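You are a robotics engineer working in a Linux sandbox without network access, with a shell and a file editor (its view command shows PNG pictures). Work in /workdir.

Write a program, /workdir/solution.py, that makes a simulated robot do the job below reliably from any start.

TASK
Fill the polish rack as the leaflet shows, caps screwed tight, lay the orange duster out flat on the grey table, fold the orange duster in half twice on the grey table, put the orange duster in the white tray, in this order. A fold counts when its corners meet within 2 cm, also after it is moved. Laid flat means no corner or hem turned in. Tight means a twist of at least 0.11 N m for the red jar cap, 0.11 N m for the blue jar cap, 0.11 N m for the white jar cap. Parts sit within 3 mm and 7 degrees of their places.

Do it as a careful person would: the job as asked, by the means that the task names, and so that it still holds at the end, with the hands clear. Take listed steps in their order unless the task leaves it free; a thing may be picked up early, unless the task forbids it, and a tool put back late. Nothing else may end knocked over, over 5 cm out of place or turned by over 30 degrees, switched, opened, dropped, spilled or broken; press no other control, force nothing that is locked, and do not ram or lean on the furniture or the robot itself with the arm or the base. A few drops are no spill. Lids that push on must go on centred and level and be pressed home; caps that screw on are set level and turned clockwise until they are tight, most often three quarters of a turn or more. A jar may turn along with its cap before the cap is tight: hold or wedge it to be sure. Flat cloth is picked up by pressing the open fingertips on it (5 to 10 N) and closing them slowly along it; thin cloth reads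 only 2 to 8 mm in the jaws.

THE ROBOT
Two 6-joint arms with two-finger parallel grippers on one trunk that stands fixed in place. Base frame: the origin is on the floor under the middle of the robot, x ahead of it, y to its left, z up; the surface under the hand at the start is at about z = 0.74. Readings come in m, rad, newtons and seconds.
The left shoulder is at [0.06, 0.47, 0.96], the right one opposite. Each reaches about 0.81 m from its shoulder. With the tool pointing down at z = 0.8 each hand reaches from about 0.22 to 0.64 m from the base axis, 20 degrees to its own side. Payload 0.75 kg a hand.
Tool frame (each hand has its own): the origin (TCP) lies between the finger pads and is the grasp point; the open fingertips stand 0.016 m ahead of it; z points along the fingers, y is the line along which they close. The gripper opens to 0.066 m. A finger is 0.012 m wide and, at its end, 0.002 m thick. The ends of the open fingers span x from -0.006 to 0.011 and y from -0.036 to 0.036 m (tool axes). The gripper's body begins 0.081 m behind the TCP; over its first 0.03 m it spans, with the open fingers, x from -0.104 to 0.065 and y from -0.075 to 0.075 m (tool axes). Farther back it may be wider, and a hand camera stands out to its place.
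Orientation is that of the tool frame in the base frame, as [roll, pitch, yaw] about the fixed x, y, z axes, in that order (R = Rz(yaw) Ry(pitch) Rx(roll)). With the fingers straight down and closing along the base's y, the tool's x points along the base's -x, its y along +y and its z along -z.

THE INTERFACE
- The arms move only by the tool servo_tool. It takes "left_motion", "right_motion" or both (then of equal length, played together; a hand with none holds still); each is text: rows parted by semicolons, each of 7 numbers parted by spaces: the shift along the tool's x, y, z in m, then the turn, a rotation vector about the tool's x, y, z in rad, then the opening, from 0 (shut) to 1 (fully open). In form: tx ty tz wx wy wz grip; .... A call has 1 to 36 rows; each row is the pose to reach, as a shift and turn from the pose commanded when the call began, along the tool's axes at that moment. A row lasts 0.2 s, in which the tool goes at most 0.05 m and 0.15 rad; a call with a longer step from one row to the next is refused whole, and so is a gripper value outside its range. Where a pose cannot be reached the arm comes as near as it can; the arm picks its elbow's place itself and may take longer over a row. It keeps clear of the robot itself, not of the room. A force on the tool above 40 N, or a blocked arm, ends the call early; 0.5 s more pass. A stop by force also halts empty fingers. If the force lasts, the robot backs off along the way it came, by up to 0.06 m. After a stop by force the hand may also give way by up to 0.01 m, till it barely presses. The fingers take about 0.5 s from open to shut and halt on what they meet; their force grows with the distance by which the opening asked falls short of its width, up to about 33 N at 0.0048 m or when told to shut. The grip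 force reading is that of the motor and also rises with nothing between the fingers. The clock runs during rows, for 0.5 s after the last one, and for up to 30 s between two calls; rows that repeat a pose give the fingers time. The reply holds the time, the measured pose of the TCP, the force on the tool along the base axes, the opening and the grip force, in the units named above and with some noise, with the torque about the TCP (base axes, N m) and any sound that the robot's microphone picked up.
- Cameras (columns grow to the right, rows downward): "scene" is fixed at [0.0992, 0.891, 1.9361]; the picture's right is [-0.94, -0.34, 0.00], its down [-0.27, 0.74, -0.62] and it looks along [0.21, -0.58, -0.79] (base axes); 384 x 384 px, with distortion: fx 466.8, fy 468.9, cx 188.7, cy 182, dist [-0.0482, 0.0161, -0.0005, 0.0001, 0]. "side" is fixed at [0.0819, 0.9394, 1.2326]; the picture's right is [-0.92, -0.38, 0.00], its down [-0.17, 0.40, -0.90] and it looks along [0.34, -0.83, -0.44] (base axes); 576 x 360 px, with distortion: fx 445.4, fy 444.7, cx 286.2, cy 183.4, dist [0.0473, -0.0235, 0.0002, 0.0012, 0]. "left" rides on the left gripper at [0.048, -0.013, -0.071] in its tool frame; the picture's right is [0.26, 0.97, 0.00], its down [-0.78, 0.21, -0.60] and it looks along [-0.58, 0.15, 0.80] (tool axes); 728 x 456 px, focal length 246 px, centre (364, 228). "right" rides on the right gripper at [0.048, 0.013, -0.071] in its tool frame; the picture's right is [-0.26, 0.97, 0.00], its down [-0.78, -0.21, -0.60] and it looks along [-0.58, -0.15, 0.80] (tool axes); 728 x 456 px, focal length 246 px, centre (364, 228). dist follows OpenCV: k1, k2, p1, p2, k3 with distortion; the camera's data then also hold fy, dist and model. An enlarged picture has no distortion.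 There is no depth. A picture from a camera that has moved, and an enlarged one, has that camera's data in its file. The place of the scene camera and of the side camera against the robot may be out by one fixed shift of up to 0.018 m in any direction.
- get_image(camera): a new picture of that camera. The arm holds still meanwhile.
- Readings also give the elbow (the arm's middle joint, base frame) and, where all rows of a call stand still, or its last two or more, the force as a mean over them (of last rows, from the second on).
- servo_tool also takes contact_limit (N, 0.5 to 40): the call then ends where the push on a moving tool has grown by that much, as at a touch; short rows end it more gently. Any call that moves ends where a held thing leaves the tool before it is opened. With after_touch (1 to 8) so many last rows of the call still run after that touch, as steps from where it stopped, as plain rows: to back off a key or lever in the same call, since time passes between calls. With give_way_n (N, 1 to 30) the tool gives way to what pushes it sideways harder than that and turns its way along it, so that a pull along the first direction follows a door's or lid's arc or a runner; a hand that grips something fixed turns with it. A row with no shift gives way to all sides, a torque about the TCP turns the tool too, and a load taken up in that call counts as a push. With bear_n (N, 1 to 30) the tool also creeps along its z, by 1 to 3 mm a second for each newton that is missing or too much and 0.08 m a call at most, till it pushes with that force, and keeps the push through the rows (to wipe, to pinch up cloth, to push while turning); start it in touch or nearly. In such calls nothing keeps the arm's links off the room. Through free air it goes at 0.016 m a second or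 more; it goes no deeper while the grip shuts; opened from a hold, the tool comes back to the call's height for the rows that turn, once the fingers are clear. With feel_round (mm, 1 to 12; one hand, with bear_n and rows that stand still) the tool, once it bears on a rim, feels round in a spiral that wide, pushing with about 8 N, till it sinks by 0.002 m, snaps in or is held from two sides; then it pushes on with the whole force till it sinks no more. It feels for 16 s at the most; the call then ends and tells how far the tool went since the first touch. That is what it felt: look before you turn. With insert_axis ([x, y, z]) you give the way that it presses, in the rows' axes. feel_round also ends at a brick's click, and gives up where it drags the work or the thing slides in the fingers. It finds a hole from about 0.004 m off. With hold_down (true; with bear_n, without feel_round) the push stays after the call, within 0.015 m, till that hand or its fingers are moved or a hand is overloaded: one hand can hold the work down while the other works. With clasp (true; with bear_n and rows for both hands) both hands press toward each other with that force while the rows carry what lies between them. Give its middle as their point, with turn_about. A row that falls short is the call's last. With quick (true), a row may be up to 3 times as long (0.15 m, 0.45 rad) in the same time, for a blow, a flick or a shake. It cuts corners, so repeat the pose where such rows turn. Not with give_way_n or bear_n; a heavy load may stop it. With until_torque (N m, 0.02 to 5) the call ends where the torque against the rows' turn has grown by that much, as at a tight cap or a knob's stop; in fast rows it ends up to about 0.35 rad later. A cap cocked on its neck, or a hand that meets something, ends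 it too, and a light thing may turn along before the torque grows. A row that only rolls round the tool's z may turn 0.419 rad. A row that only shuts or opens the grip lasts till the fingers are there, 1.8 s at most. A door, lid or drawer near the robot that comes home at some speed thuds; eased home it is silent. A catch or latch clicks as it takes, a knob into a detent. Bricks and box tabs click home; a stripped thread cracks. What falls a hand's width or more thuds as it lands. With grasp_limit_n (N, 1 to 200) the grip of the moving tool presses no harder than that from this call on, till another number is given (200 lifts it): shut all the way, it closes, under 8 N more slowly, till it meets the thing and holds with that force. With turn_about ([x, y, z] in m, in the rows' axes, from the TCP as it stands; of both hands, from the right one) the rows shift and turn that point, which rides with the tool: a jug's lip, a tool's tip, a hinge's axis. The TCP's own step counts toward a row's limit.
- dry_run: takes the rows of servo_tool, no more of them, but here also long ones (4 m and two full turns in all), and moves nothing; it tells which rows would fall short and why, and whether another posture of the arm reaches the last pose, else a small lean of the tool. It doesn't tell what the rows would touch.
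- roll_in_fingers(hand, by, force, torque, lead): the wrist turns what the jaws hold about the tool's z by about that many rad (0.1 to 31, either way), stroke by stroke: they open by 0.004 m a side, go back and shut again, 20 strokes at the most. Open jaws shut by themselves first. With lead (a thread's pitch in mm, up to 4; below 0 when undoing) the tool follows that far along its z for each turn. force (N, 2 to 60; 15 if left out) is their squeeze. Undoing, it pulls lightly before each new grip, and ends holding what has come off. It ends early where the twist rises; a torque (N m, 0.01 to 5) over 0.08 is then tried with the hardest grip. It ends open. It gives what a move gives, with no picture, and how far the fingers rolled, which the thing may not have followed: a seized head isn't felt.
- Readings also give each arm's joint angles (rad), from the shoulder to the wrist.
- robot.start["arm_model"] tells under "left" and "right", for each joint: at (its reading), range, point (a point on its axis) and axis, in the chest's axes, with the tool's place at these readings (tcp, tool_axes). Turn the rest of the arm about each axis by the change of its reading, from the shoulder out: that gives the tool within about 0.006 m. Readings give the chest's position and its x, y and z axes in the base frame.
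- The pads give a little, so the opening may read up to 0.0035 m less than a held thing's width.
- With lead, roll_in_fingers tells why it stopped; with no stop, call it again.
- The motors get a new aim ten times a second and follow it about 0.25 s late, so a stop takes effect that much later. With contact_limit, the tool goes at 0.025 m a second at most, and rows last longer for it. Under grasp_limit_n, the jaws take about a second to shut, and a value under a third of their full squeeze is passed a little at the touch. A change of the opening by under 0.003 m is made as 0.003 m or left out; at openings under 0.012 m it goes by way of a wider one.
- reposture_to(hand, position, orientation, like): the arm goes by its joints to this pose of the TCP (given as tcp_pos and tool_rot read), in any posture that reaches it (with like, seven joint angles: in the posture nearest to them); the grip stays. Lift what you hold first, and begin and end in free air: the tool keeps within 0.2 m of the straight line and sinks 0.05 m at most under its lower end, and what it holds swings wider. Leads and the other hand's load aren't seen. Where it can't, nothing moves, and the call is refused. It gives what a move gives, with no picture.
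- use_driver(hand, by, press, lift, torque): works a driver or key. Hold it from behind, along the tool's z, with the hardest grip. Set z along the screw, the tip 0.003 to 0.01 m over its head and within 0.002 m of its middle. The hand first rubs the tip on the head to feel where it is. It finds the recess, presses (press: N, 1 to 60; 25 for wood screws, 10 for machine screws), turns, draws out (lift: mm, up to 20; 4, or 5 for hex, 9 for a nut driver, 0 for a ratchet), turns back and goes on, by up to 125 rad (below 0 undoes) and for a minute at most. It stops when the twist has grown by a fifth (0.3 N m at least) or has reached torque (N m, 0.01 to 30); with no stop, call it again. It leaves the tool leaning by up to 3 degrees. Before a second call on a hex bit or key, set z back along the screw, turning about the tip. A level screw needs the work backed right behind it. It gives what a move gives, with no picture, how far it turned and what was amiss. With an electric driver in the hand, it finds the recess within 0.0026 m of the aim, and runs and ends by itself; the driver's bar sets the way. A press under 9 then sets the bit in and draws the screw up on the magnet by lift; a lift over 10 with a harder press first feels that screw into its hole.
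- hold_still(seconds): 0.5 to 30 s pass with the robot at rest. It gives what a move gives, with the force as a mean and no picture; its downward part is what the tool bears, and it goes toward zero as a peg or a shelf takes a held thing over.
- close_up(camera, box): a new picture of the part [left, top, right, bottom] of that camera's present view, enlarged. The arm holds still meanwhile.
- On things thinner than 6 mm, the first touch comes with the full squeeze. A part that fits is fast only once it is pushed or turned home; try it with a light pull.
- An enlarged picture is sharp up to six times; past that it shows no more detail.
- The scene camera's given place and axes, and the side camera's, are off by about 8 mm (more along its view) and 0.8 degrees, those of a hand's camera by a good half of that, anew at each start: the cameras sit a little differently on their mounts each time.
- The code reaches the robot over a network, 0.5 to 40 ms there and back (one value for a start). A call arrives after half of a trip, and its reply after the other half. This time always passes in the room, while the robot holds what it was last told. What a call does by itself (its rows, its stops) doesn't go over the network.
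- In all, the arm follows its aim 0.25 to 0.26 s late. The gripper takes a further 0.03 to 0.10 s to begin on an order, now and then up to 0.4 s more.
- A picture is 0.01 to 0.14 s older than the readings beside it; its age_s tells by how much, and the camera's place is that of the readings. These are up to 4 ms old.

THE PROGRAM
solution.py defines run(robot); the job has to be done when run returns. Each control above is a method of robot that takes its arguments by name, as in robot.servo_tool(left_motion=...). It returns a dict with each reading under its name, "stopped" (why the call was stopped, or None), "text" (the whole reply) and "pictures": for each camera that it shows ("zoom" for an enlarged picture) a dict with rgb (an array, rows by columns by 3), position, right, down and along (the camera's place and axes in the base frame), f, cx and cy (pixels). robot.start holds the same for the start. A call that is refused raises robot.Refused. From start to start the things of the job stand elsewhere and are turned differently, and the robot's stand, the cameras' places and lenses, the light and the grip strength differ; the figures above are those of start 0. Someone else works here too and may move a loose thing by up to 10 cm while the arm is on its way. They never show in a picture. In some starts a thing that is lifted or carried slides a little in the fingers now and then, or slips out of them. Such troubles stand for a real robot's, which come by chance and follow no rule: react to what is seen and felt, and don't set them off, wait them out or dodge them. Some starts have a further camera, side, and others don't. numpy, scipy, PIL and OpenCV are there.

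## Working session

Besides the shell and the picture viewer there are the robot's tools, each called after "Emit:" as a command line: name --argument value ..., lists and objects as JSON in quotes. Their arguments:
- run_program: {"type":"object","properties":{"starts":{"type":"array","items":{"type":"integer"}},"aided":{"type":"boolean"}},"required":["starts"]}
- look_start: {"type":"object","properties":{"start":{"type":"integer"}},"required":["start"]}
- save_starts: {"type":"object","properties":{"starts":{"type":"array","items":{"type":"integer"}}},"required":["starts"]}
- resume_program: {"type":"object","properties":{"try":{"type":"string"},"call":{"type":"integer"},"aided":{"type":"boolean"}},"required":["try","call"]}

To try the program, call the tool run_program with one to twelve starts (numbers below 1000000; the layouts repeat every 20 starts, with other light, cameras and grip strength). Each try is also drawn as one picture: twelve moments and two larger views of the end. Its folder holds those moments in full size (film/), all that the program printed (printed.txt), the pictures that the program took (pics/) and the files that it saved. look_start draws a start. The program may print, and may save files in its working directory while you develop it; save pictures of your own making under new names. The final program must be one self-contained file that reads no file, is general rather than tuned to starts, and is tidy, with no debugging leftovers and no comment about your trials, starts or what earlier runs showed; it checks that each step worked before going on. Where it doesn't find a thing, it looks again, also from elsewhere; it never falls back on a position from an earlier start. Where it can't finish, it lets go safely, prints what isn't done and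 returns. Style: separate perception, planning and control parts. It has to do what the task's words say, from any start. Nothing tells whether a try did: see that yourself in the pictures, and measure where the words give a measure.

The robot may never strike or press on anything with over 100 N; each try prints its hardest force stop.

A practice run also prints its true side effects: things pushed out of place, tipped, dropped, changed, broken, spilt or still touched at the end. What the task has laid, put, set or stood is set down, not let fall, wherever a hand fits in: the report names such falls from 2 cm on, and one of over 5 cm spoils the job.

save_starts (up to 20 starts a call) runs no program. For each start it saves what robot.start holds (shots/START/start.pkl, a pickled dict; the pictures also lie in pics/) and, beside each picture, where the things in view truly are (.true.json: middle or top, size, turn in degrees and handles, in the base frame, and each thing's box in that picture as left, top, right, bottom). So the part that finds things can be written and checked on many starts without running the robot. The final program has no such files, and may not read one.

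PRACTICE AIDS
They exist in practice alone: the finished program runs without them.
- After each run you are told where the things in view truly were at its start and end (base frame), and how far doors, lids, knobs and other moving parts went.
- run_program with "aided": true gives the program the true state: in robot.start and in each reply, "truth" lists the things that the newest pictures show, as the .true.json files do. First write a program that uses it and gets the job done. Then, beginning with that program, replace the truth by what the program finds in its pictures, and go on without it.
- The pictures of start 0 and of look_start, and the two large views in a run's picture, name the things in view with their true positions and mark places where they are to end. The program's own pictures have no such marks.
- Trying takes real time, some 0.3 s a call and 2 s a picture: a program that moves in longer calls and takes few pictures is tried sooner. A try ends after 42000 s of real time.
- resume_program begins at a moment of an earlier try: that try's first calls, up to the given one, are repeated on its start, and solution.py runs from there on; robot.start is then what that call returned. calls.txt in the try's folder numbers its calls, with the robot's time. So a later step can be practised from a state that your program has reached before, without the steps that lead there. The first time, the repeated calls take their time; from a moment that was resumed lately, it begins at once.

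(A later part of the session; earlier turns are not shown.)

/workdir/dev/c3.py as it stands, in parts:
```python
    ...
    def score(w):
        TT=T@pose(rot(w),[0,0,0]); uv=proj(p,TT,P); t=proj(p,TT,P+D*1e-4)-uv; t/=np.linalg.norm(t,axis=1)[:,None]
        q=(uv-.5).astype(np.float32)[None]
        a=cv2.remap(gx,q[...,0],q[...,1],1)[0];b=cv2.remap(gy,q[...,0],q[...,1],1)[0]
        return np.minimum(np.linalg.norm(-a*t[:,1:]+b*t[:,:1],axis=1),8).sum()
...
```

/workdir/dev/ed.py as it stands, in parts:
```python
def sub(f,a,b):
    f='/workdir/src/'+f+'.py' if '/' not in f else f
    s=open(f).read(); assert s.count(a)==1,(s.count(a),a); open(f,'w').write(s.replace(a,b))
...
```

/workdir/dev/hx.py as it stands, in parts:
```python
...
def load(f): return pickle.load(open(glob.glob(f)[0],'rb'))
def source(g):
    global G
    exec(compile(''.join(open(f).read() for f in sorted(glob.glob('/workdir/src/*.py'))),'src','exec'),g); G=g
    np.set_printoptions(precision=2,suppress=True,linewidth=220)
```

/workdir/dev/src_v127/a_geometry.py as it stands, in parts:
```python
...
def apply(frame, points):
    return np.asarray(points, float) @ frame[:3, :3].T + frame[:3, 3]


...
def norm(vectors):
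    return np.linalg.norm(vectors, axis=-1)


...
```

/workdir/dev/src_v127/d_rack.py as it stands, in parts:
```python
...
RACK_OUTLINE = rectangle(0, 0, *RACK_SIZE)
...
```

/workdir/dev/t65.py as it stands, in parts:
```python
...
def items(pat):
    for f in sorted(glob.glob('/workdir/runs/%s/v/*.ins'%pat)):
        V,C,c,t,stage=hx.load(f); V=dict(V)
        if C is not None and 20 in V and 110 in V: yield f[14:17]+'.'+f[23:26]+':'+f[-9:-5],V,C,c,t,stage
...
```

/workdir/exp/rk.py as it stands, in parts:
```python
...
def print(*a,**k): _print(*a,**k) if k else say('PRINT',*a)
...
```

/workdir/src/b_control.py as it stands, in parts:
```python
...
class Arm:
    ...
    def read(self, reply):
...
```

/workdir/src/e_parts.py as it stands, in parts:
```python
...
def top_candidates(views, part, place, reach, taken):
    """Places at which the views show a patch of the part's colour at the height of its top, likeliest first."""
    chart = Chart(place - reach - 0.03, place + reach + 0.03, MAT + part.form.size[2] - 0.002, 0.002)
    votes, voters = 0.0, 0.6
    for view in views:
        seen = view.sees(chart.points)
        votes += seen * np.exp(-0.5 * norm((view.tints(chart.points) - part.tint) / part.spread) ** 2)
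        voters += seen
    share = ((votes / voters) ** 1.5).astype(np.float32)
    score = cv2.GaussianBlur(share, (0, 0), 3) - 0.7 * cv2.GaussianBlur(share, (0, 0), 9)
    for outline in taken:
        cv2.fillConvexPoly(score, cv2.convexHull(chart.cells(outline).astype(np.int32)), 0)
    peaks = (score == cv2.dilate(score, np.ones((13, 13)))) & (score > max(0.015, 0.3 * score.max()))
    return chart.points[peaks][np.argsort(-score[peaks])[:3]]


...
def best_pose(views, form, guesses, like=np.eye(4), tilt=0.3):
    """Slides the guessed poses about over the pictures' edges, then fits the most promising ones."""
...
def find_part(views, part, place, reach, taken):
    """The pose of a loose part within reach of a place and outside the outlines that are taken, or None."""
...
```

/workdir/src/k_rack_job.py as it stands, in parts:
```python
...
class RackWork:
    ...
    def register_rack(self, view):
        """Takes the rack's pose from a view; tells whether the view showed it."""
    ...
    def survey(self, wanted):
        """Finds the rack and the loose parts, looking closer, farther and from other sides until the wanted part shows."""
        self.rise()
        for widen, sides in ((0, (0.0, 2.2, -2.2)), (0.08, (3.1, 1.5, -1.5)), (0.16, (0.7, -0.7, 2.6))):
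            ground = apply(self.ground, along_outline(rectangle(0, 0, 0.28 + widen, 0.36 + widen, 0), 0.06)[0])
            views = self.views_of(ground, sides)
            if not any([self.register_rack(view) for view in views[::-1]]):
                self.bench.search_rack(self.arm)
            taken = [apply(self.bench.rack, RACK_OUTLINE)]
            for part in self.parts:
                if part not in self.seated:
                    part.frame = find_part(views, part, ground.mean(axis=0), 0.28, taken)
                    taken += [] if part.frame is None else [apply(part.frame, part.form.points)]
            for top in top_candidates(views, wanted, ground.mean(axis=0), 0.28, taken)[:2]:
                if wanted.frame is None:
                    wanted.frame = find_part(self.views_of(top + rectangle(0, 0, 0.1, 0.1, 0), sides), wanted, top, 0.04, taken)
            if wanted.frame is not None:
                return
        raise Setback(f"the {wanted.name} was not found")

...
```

View /workdir/view/m.png

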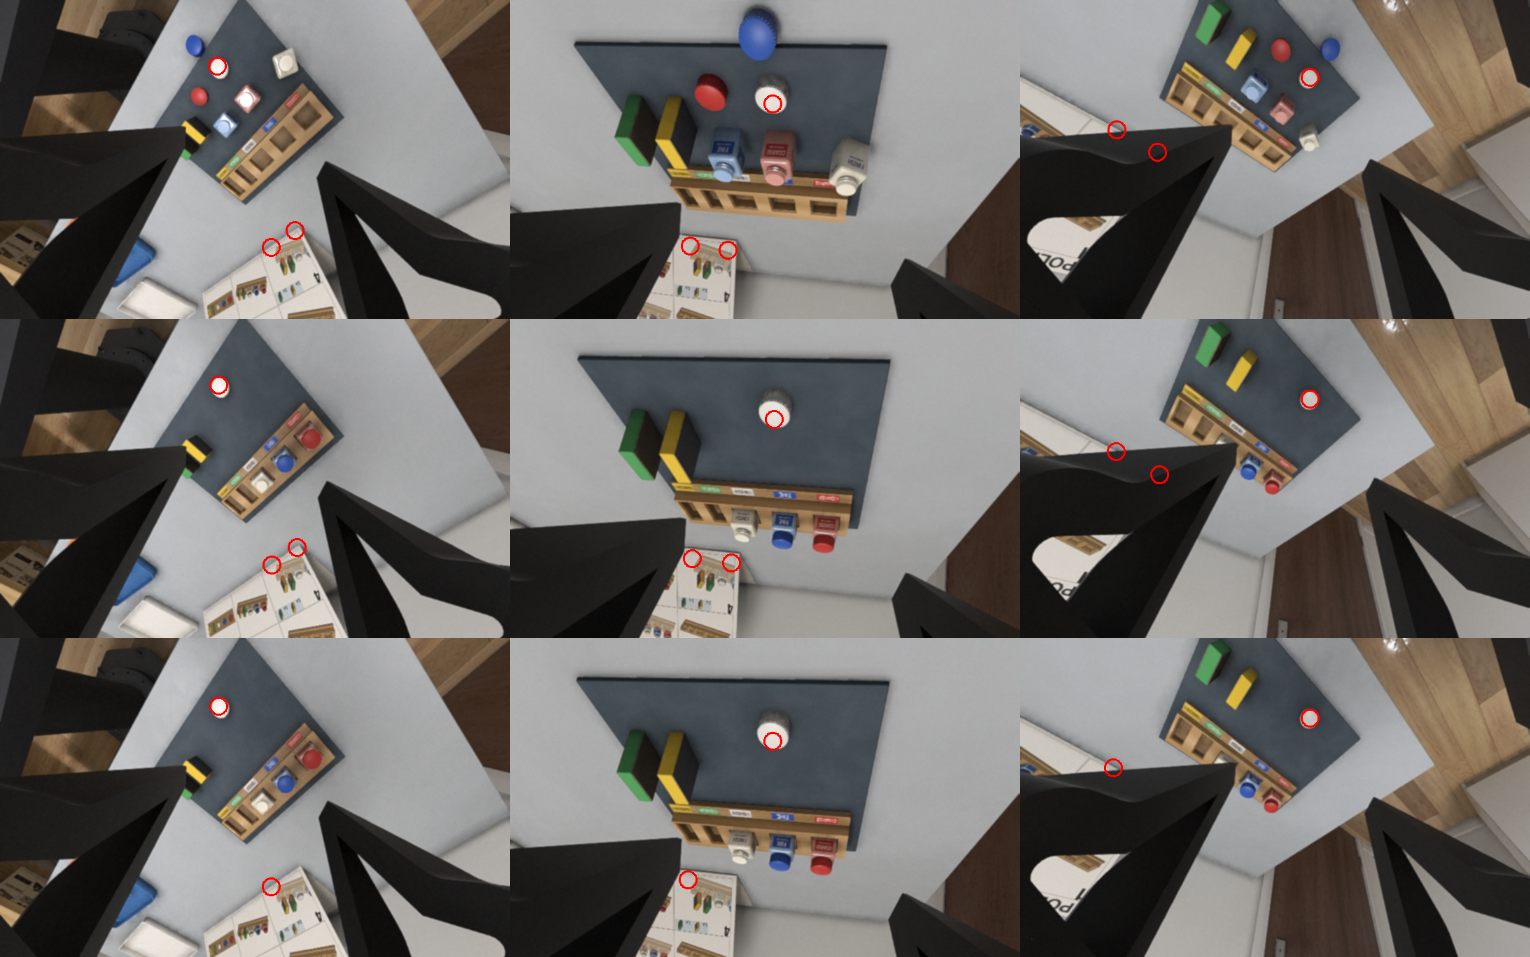

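```bash
cd /workdir && cat src/j_job.py; sed -n 150,297p src/c_views.py; sed -n 1,58p src/b_control.py
```

```text
# ======================================================================================
# The job
# ======================================================================================

class Bench:
    """Knows where the rack, the dish and the tray stand, and calibrates the arms on them."""

    def __init__(self, body):
        self.body = body
        self.rack = self.dish = self.tray = None

    def view_of(self, arm, points, side=None):
        """A picture of the points from one hand, with the other one out of the way."""
        goals = {arm: vantage(arm, points, side)}
        for other in set(self.body.arms) - {arm}:
            if min(norm(other.tool[:3, 3] - place) for place in (goals[arm][:3, 3], np.mean(points, axis=0))) < 0.38:
                goals[other] = parking(other)
        self.body.move(goals, grip=1, rest=1)
        return self.body.look(arm)

    def clear_hands(self):
        """Lifts the hands and parks them, open."""
        for arm in self.body.arms:
            with contextlib.suppress(Setback):
                lift = max(0, TABLE + 0.15 - arm.tool[2, 3])
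                self.body.move({arm: nearest_reachable(arm, shifted(arm.tool, lift * Z))}, speed=0.1, grip=1)
                self.body.move({arm: parking(arm)})

    def search_rack(self, arm):
        for y, lean in ((0.35, 0.45), (0.35, 0.2), (0.15, 0.45), (0.55, 0.45), (0.35, 0.7), (-0.05, 0.6)):
            self.body.move({arm: pose(downward(0, lean), [0.36, y, TABLE + 0.28])}, grip=1, rest=2)
            guess = RACK.guesses(self.body.look(arm), [0.5, y, MAT], 0.28)[0]
            rack = RACK.spot(self.body.look(arm, apply(guess, RACK_OUTLINE), 0.04), guess)
            if rack is not None:
                self.rack = rack_pose(*rack[:2, 3], bearing(rack[:3, 0]))
                return
        raise Setback("the rack was not found")

    def locate(self, pattern, place, reach=0.19):
        """Finds the dish or the tray within reach of a place, and measures it from over its middle."""
        for side, shift in itertools.product((None, Y), ([0, 0, 0], [0, 0.1, 0], [0, -0.1, 0], [-0.1, 0, 0])):
            centre = at_height(place, TABLE) + shift
            frame = find_tray(self.view_of(self.body.right, centre + pattern.box(0.05), side), pattern, centre, 0.2)
            if frame is not None and norm((frame[:3, 3] - place)[:2]) < reach:
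                frame = find_tray(self.view_of(self.body.right, apply(frame, pattern.box(0.015)), side), pattern, frame[:3, 3], 0.11)
                if frame is not None:
                    return frame
        raise Setback(f"the {pattern.name} was not found")

    def sight(self, arm, pattern, frames, free, sightings):
        """Views a pattern from many postures; tells whether one set of the arm's errors explains nearly all views."""
        misfit, earlier = [], len(sightings)
        for tool in calibration_poses(arm, pattern, frames[pattern], 10 if pattern is RACK else 7):
            if arm.reaches(tool, 0):
                self.body.move({arm: tool}, rest=3)
                view = self.body.look(arm, apply(frames[pattern], pattern.marks), 0.025 if len(sightings) > 2 else 0.06)
                frame = pattern.spot(view, frames[pattern])
                if frame is not None:
                    sightings.append((view, pattern, view.project(apply(frame, pattern.marks))))
                    misfit = calibrate(arm, sightings, frames, free)
        return len(sightings) - earlier >= (7 if pattern is RACK else 4) and np.sort(misfit)[-2] < 1.5

    def prepare_left(self):
        left, right = self.body.arms
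        self.body.move({right: parking(right)})
        for _ in range(3):
            self.search_rack(left)
            frames = {RACK: self.rack}
            if self.sight(left, RACK, frames, RACK, []):
                self.rack = frames[RACK]
                return
        raise Setback("the left arm could not be calibrated")

    def prepare_right(self):
        """The rack ties the right arm to the left one, and the dish gives it its height over the table."""
        left, right = self.body.arms
        for _ in range(3):
            self.body.move({left: parking(left)})
            frames, sightings = {RACK: self.rack}, []
            if self.sight(right, RACK, frames, None, sightings):
                frames[DISH] = self.locate(DISH, right.shoulder + [0.35, 0.17, 0], 0.35)
                if self.sight(right, DISH, frames, DISH, sightings):
                    self.dish = frames[DISH]
                    self.body.move({right: parking(right)})
                    return
            self.body.move({right: parking(right)})
            self.search_rack(left)
        raise Setback("the right arm could not be calibrated")


    lines: list
    spacing: float = 0.002

    def edges(self, eye):
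        """Points and directions along the edges that show from this place in the model's frame."""
        turn, found = turning(Z, -eye), []

        def flat(points):
            rays = (points - eye) @ turn
            return (rays[:, :2] / rays[:, 2:]).astype(np.float32)

        hulls = [solid[cv2.convexHull(flat(solid), returnPoints=False).ravel()] for solid in self.solids]
        outlines = [(hull, hulls[:k] + hulls[k + 1:]) for k, hull in enumerate(hulls)]
        outlines += [(line, [hull for hull in hulls if hull[:, 2].max() > line[0, 2] + 0.005]) for line in self.lines]
        for outline, covers in outlines:
            points, directions = along_outline(outline, self.spacing)
            for cover in map(flat, covers):
                free = [cv2.pointPolygonTest(cover, point, False) < 0 for point in flat(points).tolist()]
                points, directions = points[free], directions[free]
            found.append((points, directions))
        return [np.vstack(lists) for lists in zip(*found)]


@dataclass
class Fit:
    """A model's pose, with the share of its edges that is in view and the share of these that the pictures bear out."""
    frame: np.ndarray
    visible: float = 0.0
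    matched: float = 0.0

    @property
    def merit(self):
        return self.matched * min(self.visible, 0.7)


def fit_shape(views, shape, frame, spans, slack=(1,) * 6, floor=0.0):
    """Draws a model onto the pictures' edges, over ever shorter spans.

    `slack` tells how far it is likely to shift and turn about its own axes. What lies below `floor` is hidden.
    """
    start = frame
    for span in spans:
        samples, total, visible = [], 0, 0
        for view in views:
            points, directions = shape.edges(apply(inv(frame), view.eye))
            exposed = apply(frame, points)[:, 2] > floor
            points, directions = points[exposed], directions[exposed]
            seen = view.sees(apply(frame, points)) if len(points) else np.zeros(0, bool)
            total, visible = total + len(points), visible + seen.sum()
            if seen.any():
                places, normals, strength = view.edges_near(apply(frame, points), directions @ frame[:3, :3].T, span)
                good = strength > FAINTEST_EDGE
                samples.append((view, points[good], places[good], normals[good], norm(frame[:3, 3] - view.eye) / view.focal))
        if sum(len(sample[1]) for sample in samples) < 20:
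            return Fit(frame)

        def misses(twist):
            moved = frame @ nudge(twist)
            stray = inv(start) @ moved
            gaps = [((view.project(apply(moved, points)) - places) * normals).sum(axis=1) * size
                    for view, points, places, normals, size in samples]
            return np.r_[np.concatenate(gaps), 0.002 * np.r_[stray[:3, 3], cv2.Rodrigues(stray[:3, :3])[0].ravel()] / slack]

        def loss(squares):
            values = np.array([np.log1p(squares), 1 / (1 + squares), -1 / (1 + squares) ** 2])
            values[:, -6:] = [squares[-6:], np.ones(6), np.zeros(6)]
            return values

        fit = least_squares(misses, np.zeros(6), loss=loss, f_scale=span / 5, x_scale=[0.01] * 3 + [0.2] * 3, max_nfev=12)
        frame = frame @ nudge(fit.x)
    sizes = np.concatenate([np.full(len(sample[1]), sample[4]) for sample in samples])
    return Fit(frame, visible / total, np.sum(np.abs(fit.fun[:-6]) < np.maximum(0.0006, 0.7 * sizes)) / visible)


class Chart:
    """A grid on a level plane, onto which pictures are laid as if seen from above."""

    def __init__(self, low, high, z, cell):
        self.low, self.z, self.cell = np.array(low[:2], float), z, cell
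        xs, ys = (np.arange(a, b, cell) for a, b in zip(low[:2], high[:2]))
        self.points = np.stack([*np.meshgrid(xs, ys), np.full((len(ys), len(xs)), z)], axis=-1)

    def place(self, cells):
        flat = self.low + np.asarray(cells, float) * self.cell
        return np.concatenate([flat, np.full_like(flat[..., :1], self.z)], axis=-1)

    def cells(self, points):
        return (np.asarray(points)[..., :2] - self.low) / self.cell


@dataclass(eq=False)
class Pattern:
    """A low, boxy thing as it looks from above: its lines, six marks, its symmetry and how much a colour is like its own."""
    name: str
    size: tuple
    shape: Shape
    marks: np.ndarray
    turns: int
    likeness: object

    def box(self, margin=0.0):
        return np.vstack([rectangle(0, 0, self.size[0] + 2 * margin, self.size[1] + 2 * margin, z) for z in (0, self.size[2])])

    def slide(self, view, screen, reach, guesses):
        """Slides each guessed pose over the picture, as both appear on the plane `screen`.

        Returns (guess, shift) pairs, first those that best meet the picture's lines on ground of the right colour.
        """
        chart = Chart([-reach - 0.18] * 2, [reach + 0.18] * 2, 0, 0.002)
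        seen = view.sees(apply(screen, chart.points))
        colours = view.colours(apply(screen, chart.points)) / view.white() + 0.03
        lines = line_field(colours, 1.2) * cv2.erode(seen.astype(np.uint8), np.ones((7, 7)))[..., None]
        layers = np.dstack([lines, self.likeness(*np.moveaxis(colours, -1, 0)) * seen]).astype(np.float32)
        eye, (edges, directions), found = apply(inv(screen), view.eye), self.shape.edges(Z), []
        for guess in guesses:
            def cells(points):
                rays = apply(inv(screen) @ guess, points) - eye
                return np.clip((eye - rays * eye[2] / rays[:, 2:])[:, :2] / chart.cell + 90.5, 0, 180)

            stencil = np.zeros((181, 181, 3), np.float32)
            for margin, weight in ((0.02, -0.04), (0.0, 0.02)):
                cv2.fillConvexPoly(stencil, cv2.convexHull(cells(self.box(margin)).astype(np.int32)), (0, 0, weight))
            columns, rows = cells(edges).astype(int).T
            stencil[rows, columns, :2] = line_vectors(cells(edges + 1e-3 * directions) - cells(edges))
            _, score, _, where = cv2.minMaxLoc(cv2.matchTemplate(layers, stencil, cv2.TM_CCORR))
            found.append((score, guess, screen[:3, :3] @ chart.place(np.add(where, 90))))
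        return [match[1:] for match in sorted(found, key=lambda match: -match[0])]

    def guesses(self, view, place, reach):
        """The likeliest poses within reach of a place on the ground, from a view that looks down on it."""
        turned = [pose(rot(yaw * Z), place) for yaw in np.radians(np.arange(-180 / self.turns, 180 / self.turns, 4))]
        return [shifted(*match) for match in self.slide(view, pose(position=place + self.size[2] * Z), reach, turned)[:3]]

    def spot(self, view, frame):
        """The pose as this view alone gives it, or None; the camera may look some degrees astray."""
        def about_eye(turn):
            return pose(turn, view.eye - turn @ view.eye)

        centre = apply(frame, self.size[2] * Z)
        sight = centre - view.eye
        guesses = [about_eye(rot(roll * unit(sight))) @ shifted(frame, farther * sight)
                   for roll in np.radians([-8, -4, 0, 4, 8]) for farther in (-0.06, 0, 0.06)]
        fits = [fit_shape([view], self.shape, about_eye(turning(sight, sight + shift)) @ guess, (0.006, 0.004, 0.003, 0.002, 0.0015))
                for guess, shift in self.slide(view, pose(turning(Z, -sight), centre), 0.1, guesses)[:4]]
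        best = max(fits, key=lambda fit: fit.merit)
        return best.frame if best.visible > 0.45 and best.matched > 0.5 and best.frame[2, 2] > 0.97 else None


# ======================================================================================
# Control
# ======================================================================================

JOINTS = [0, 1, 3, 4, 5, 6]
FRICTION = np.array([2.0, 15.0, 6.5, 1.5, 3.0, 2.0]) / 1000
JOINT_RATE = 1.2
ROW_SECONDS = 0.2
MOST_ROWS = 27


class Arm:
    """One arm's kinematics, its calibration and its latest readings."""

    def __init__(self, side, start):
        model = start["arm_model"][side]
        points = np.array(model["point"])[JOINTS] + start["chest position"]
        self.side = side
        self.sense = np.sign(model["axis"][0][2])
        self.shoulder = points[1]
        self.upper = norm(points[2] - points[1])
        self.fore = norm(points[4] - points[2])
        self.hand = norm(np.add(model["tcp"], start["chest position"]) - points[4])
        self.crook = angle_between(points[2] - points[1], Z) * np.sign(points[2][0] - points[1][0]) - model["at"][1]
        self.low, self.high = np.array(model["range"])[JOINTS].T + [[0.04], [-0.04]]
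        self.low[2], self.low[4] = self.crook + 0.3, 0.15
        self.errors = np.zeros(15)
        self.lag, self.friction, self.reversals = np.zeros(6), FRICTION, np.zeros(6)
        self.read(start)
        self.grip = min(1.0, self.opening / FULL_OPENING)
        self.mount = inv(self.reported) @ camera_pose(start["pictures"][side])

    def read(self, reply):
        turn = Rotation.from_euler("xyz", reply[self.side + "_tool_rot"]).as_matrix()
        self.reported = pose(turn, reply[self.side + "_tcp_pos"])
        self.joints = self.inverse(self.reported)
        if reply[self.side + "_joint angles"][JOINTS[4]] < 0:
            self.joints = wrap(self.joints * [1, 1, 1, 1, -1, 1] + [0, 0, 0, np.pi, 0, np.pi])
        self.opening = reply[self.side + "_opening"]
        self.force = np.array(reply[self.side + "_ft_force"])
        self.twist = reply[self.side + "_moment"][2]

    def forward(self, q):
        waist = rot(self.sense * q[0] * Z)
        elbow = self.shoulder + waist @ rot((q[1] + self.crook) * Y) @ Z * self.upper
        forearm = waist @ rot((q[1] + q[2]) * Y)
        tool = forearm @ rot(self.sense * q[3] * Z) @ rot(q[4] * Y) @ rot(self.sense * q[5] * Z)
        return pose(tool, elbow + forearm[:, 2] * self.fore + tool[:, 2] * self.hand)

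    def inverse(self, frame):
        wrist = frame[..., :3, 3] - self.hand * frame[..., :3, 2] - self.shoulder
        cosine = (norm(wrist) ** 2 - self.upper ** 2 - self.fore ** 2) / (2 * self.upper * self.fore)
        waist, bend = bearing(wrist.T), np.arccos(np.clip(cosine, -1, 1))
        rise = angle_between(wrist, Z) - np.arctan2(self.fore * np.sin(bend), self.upper + self.fore * np.cos(bend))
        rest = Rotation.from_euler("yz", np.transpose([rise + bend, waist])).inv().as_matrix() @ frame[..., :3, :3]
        return np.transpose([self.sense * waist, rise - self.crook, bend + self.crook,
                             self.sense * bearing(rest[..., 2].T), angle_between(rest[..., 2], Z),
                             self.sense * np.arctan2(rest[..., 2, 1], -rest[..., 2, 0])])
```

```bash
cd /workdir && cat > dev/h12.py <<'E'
import sys,glob,re; sys.path.insert(0,'/workdir/dev'); import hx; hx.source(globals())
for R in sorted(glob.glob('/workdir/runs/130_start*/')):
    cks=sorted(int(re.findall(r'part(\d+)',f)[0]) for f in glob.glob(R+'ck_part*'))
    w,n,T,_=hx.load(R+'ck_part%d.pkl'%cks[1]); ns=[k for k in sorted(int(f[-8:-4]) for f in glob.glob(R+'v/*.pkl')) if k>cks[0]][:3]
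    views=[hx.load(R+'v/%04d.pkl'%k) for k in ns]
    m=[best_pose(views,p.form,[p.frame],p.frame).matched if p.frame is not None else 0 for p in w.parts[1:]]
    print(R[-4:-1],cks[0],np.round(m,2),'err',np.degrees(w.arm.errors[:6]).round(1),(w.arm.errors[6:12]*1000).round(),np.degrees(w.arm.errors[12:]).round(1))
E
python3 dev/h12.py
```

```text
638 98 [0.47 0.46 0.62 0.51 0.51 0.5  0.57] err [-0.   1.  -0.7 -6.8  4.   5.3] [-0. -0.  2.  8.  3. -9.] [ 0.3  0.1 -0.1]
642 73 [0.54 0.67 0.61 0.66 0.69 0.48 0.72] err [ 0.   0.2  0.1 -1.5 -2.   4. ] [-0.  0.  1.  4. -1. -4.] [ 0.  -0.5 -0.1]
643 68 [0.63 0.74 0.72 0.71 0.76 0.6  0.7 ] err [-0.   0.1  0.3  4.3 -0.3 -3. ] [-0. -0.  3.  8.  1. -4.] [-0.3  0.1  0.1]
645 74 [0.58 0.61 0.73 0.7  0.69 0.55 0.7 ] err [-0.   0.1 -0.3 -2.8 -2.1  0.5] [-0.  0. -0.  0.  2. -0.] [ 0.2  0.  -0. ]
646 74 [0.45 0.59 0.51 0.61 0.56 0.43 0.55] err [-0.   0.7 -0.6 -3.4 -0.8 -1. ] [-0.  0.  1.  2. -2.  1.] [ 0.  -0.1  0. ]
647 72 [0.54 0.62 0.68 0.77 0.75 0.59 0.68] err [ 0.  -0.1 -0.4  1.6  1.5 -1. ] [ 0.  0. -3.  0. -1.  4.] [ 0.3 -0.3  0. ]
648 72 [0.61 0.65 0.78 0.82 0.78 0.63 0.75] err [ 0.  -0.   0.2 -1.3 -2.2  1.3] [ 0. -0.  1.  5. -7. -5.] [-0.2 -0.2 -0. ]
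649 74 [0.54 0.72 0.66 0.58 0.59 0.56 0.66] err [-0.   0.4 -0.2 -1.9 -0.7 -0.6] [-0. -0.  1. -5. -3. -6.] [-0.1 -0.3  0. ]
651 73 [0.58 0.48 0.66 0.8  0.63 0.58 0.56] err [ 0.   0.2 -0.1  1.   1.1 -3.4] [ 0.  0.  1.  1. -0.  3.] [0.3 0.2 0.1]
658 76 [0.51 0.51 0.5  0.53 0.41 0.44 0.58] err [-0.   1.3 -1.3 -7.   4.3  4.8] [ 0. -0. -1. -3.  0. -5.] [-0.2  0.2 -0.1]
660 72 [0.67 0.71 0.82 0.82 0.78 0.63 0.73] err [-0.   0.2 -0.3  0.5 -1.1 -2.3] [ 0. -0.  0. -4.  3. -0.] [-0.3 -0.2  0.1]
661 73 [0.47 0.53 0.55 0.6  0.44 0.47 0.49] err [-0.   0.9 -0.9 -3.4  4.  -3.6] [ 0.  0.  0. -3. -1.  1.] [-0.5  0.2  0.1]
```

```bash
cd /workdir && python3 - <<'E'
exec(open('dev/ed.py').read())
sub('e_parts',"""    peaks = (score == cv2.dilate(score, np.ones((13, 13)))) & (score > max(0.015, 0.3 * score.max()))
""","""    peaks = (score == cv2.dilate(score, np.ones((13, 13)))) & (norm((chart.points - place)[..., :2]) < reach)
    peaks &= score > max(0.015, 0.3 * score[peaks].max(initial=0))
""")
sub('k_rack_job',"wanted, top, 0.04, taken)","wanted, top, 0.06, taken)")
E
cat dev/ed.py; grep -n "peaks" src/e_parts.py; cat > dev/h13.py <<'E'
import sys,glob,re; sys.path.insert(0,'/workdir/dev'); import hx; hx.source(globals())
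for R in sorted(glob.glob('/workdir/runs/130_start*/'))+sorted(glob.glob('/workdir/runs/126_start*/')):
    cks=sorted(int(re.findall(r'part(\d+)',f)[0]) for f in glob.glob(R+'ck_part*'))
    if not cks: continue
    w,n,T,_=hx.load(R+'ck_part%d.pkl'%cks[0]); ns=[k for k in sorted(int(f[-8:-4]) for f in glob.glob(R+'v/????.pkl')) if k>cks[0]][:3]
    if len(ns)<3: continue
    views=[hx.load(R+'v/%04d.pkl'%k) for k in ns]; [w.register_rack(v) for v in views[::-1]]
    taken=[apply(w.bench.rack,RACK_OUTLINE)]; out=[]; r=T['beech polish rack']['centre']; off=w.bench.rack[:2,3]-r[:2]
    for p in w.parts:
        f=find_part(views,p,w.ground[:3,3],.28,taken)
        if f is None: out.append(None); continue
        taken.append(apply(f,p.form.points)); t=[t for k,t in T.items() if k.split()[0]==p.name.split()[0] and k.split()[-1]==p.name.split()[-1]][0]
        out.append(round(1000*norm(apply(f,p.form.size[2]/2*Z)[:2]-off-t['centre'][:2])))
    print(R[-13:-1],out)
E
python3 dev/h13.py
```

```text
def sub(f,a,b):
    f='/workdir/src/'+f+'.py' if '/' not in f else f
    s=open(f).read(); assert s.count(a)==1,(s.count(a),a); open(f,'w').write(s.replace(a,b))
def between(f,a,b,new):
    f='/workdir/src/'+f+'.py' if '/' not in f else f
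    s=open(f).read(); i=s.index(a); j=s.index(b,i+1) if b else len(s); open(f,'w').write(s[:i]+new+s[j:])
65:    peaks = (score == cv2.dilate(score, np.ones((13, 13)))) & (norm((chart.points - place)[..., :2]) < reach)
66:    peaks &= score > max(0.015, 0.3 * score[peaks].max(initial=0))
67:    return chart.points[peaks][np.argsort(-score[peaks])[:3]]
130_start638 [3, 0, 7, 4, 8, 6, 3, 3]
130_start642 [1, 1, 2, 2, 3, 2, 2, 2]
130_start643 [2, 1, 4, 3, 4, 3, 2, 2]
130_start645 [3, 2, 3, 3, 4, 3, 3, 3]
130_start646 [2, 4, 3, 4, 5, 4, 4, 3]
130_start647 [1, 0, 1, 1, 2, 1, 1, 1]
130_start648 [1, 1, 2, 2, 3, 2, 2, 2]
130_start649 [2, 2, 1, 2, 2, 2, 3, 2]
130_start651 [1, 0, 2, 0, 1, 0, 1, 0]
130_start658 [4, 4, 2, 4, 5, 6, None, 3]
130_start660 [0, 0, 1, 0, 1, 0, 1, 0]
130_start661 [2, 4, 4, 5, 3, 4, 5, 5]
126_start632 [2, 2, 7, 5, 6, 5, 10, 8]
126_start633 [1, 0, 1, 0, 1, 0, 1, 0]
126_start634 [1, 2, 4, 2, 4, 2, 5, 2]
126_start635 [1, 1, 1, 0, 1, 0, 1, 0]
126_start636 [1, 1, 1, 1, 1, 1, 1, 1]
126_start637 [0, 1, 1, 1, 1, 1, 1, 1]
126_start638 [5, 2, 3, 4, 8, 6, 3, 5]
126_start639 [1, 1, 1, 2, 2, 1, 1, 1]
126_start640 [0, 0, 1, 0, 0, 0, 1, 1]
126_start641 [2, 2, 4, 3, 2, 3, 4, 5]
126_start644 [1, 1, 2, 2, 2, 2, 3, 2]
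126_start650 [0, 0, 1, 1, 1, 1, 1, 1]
```

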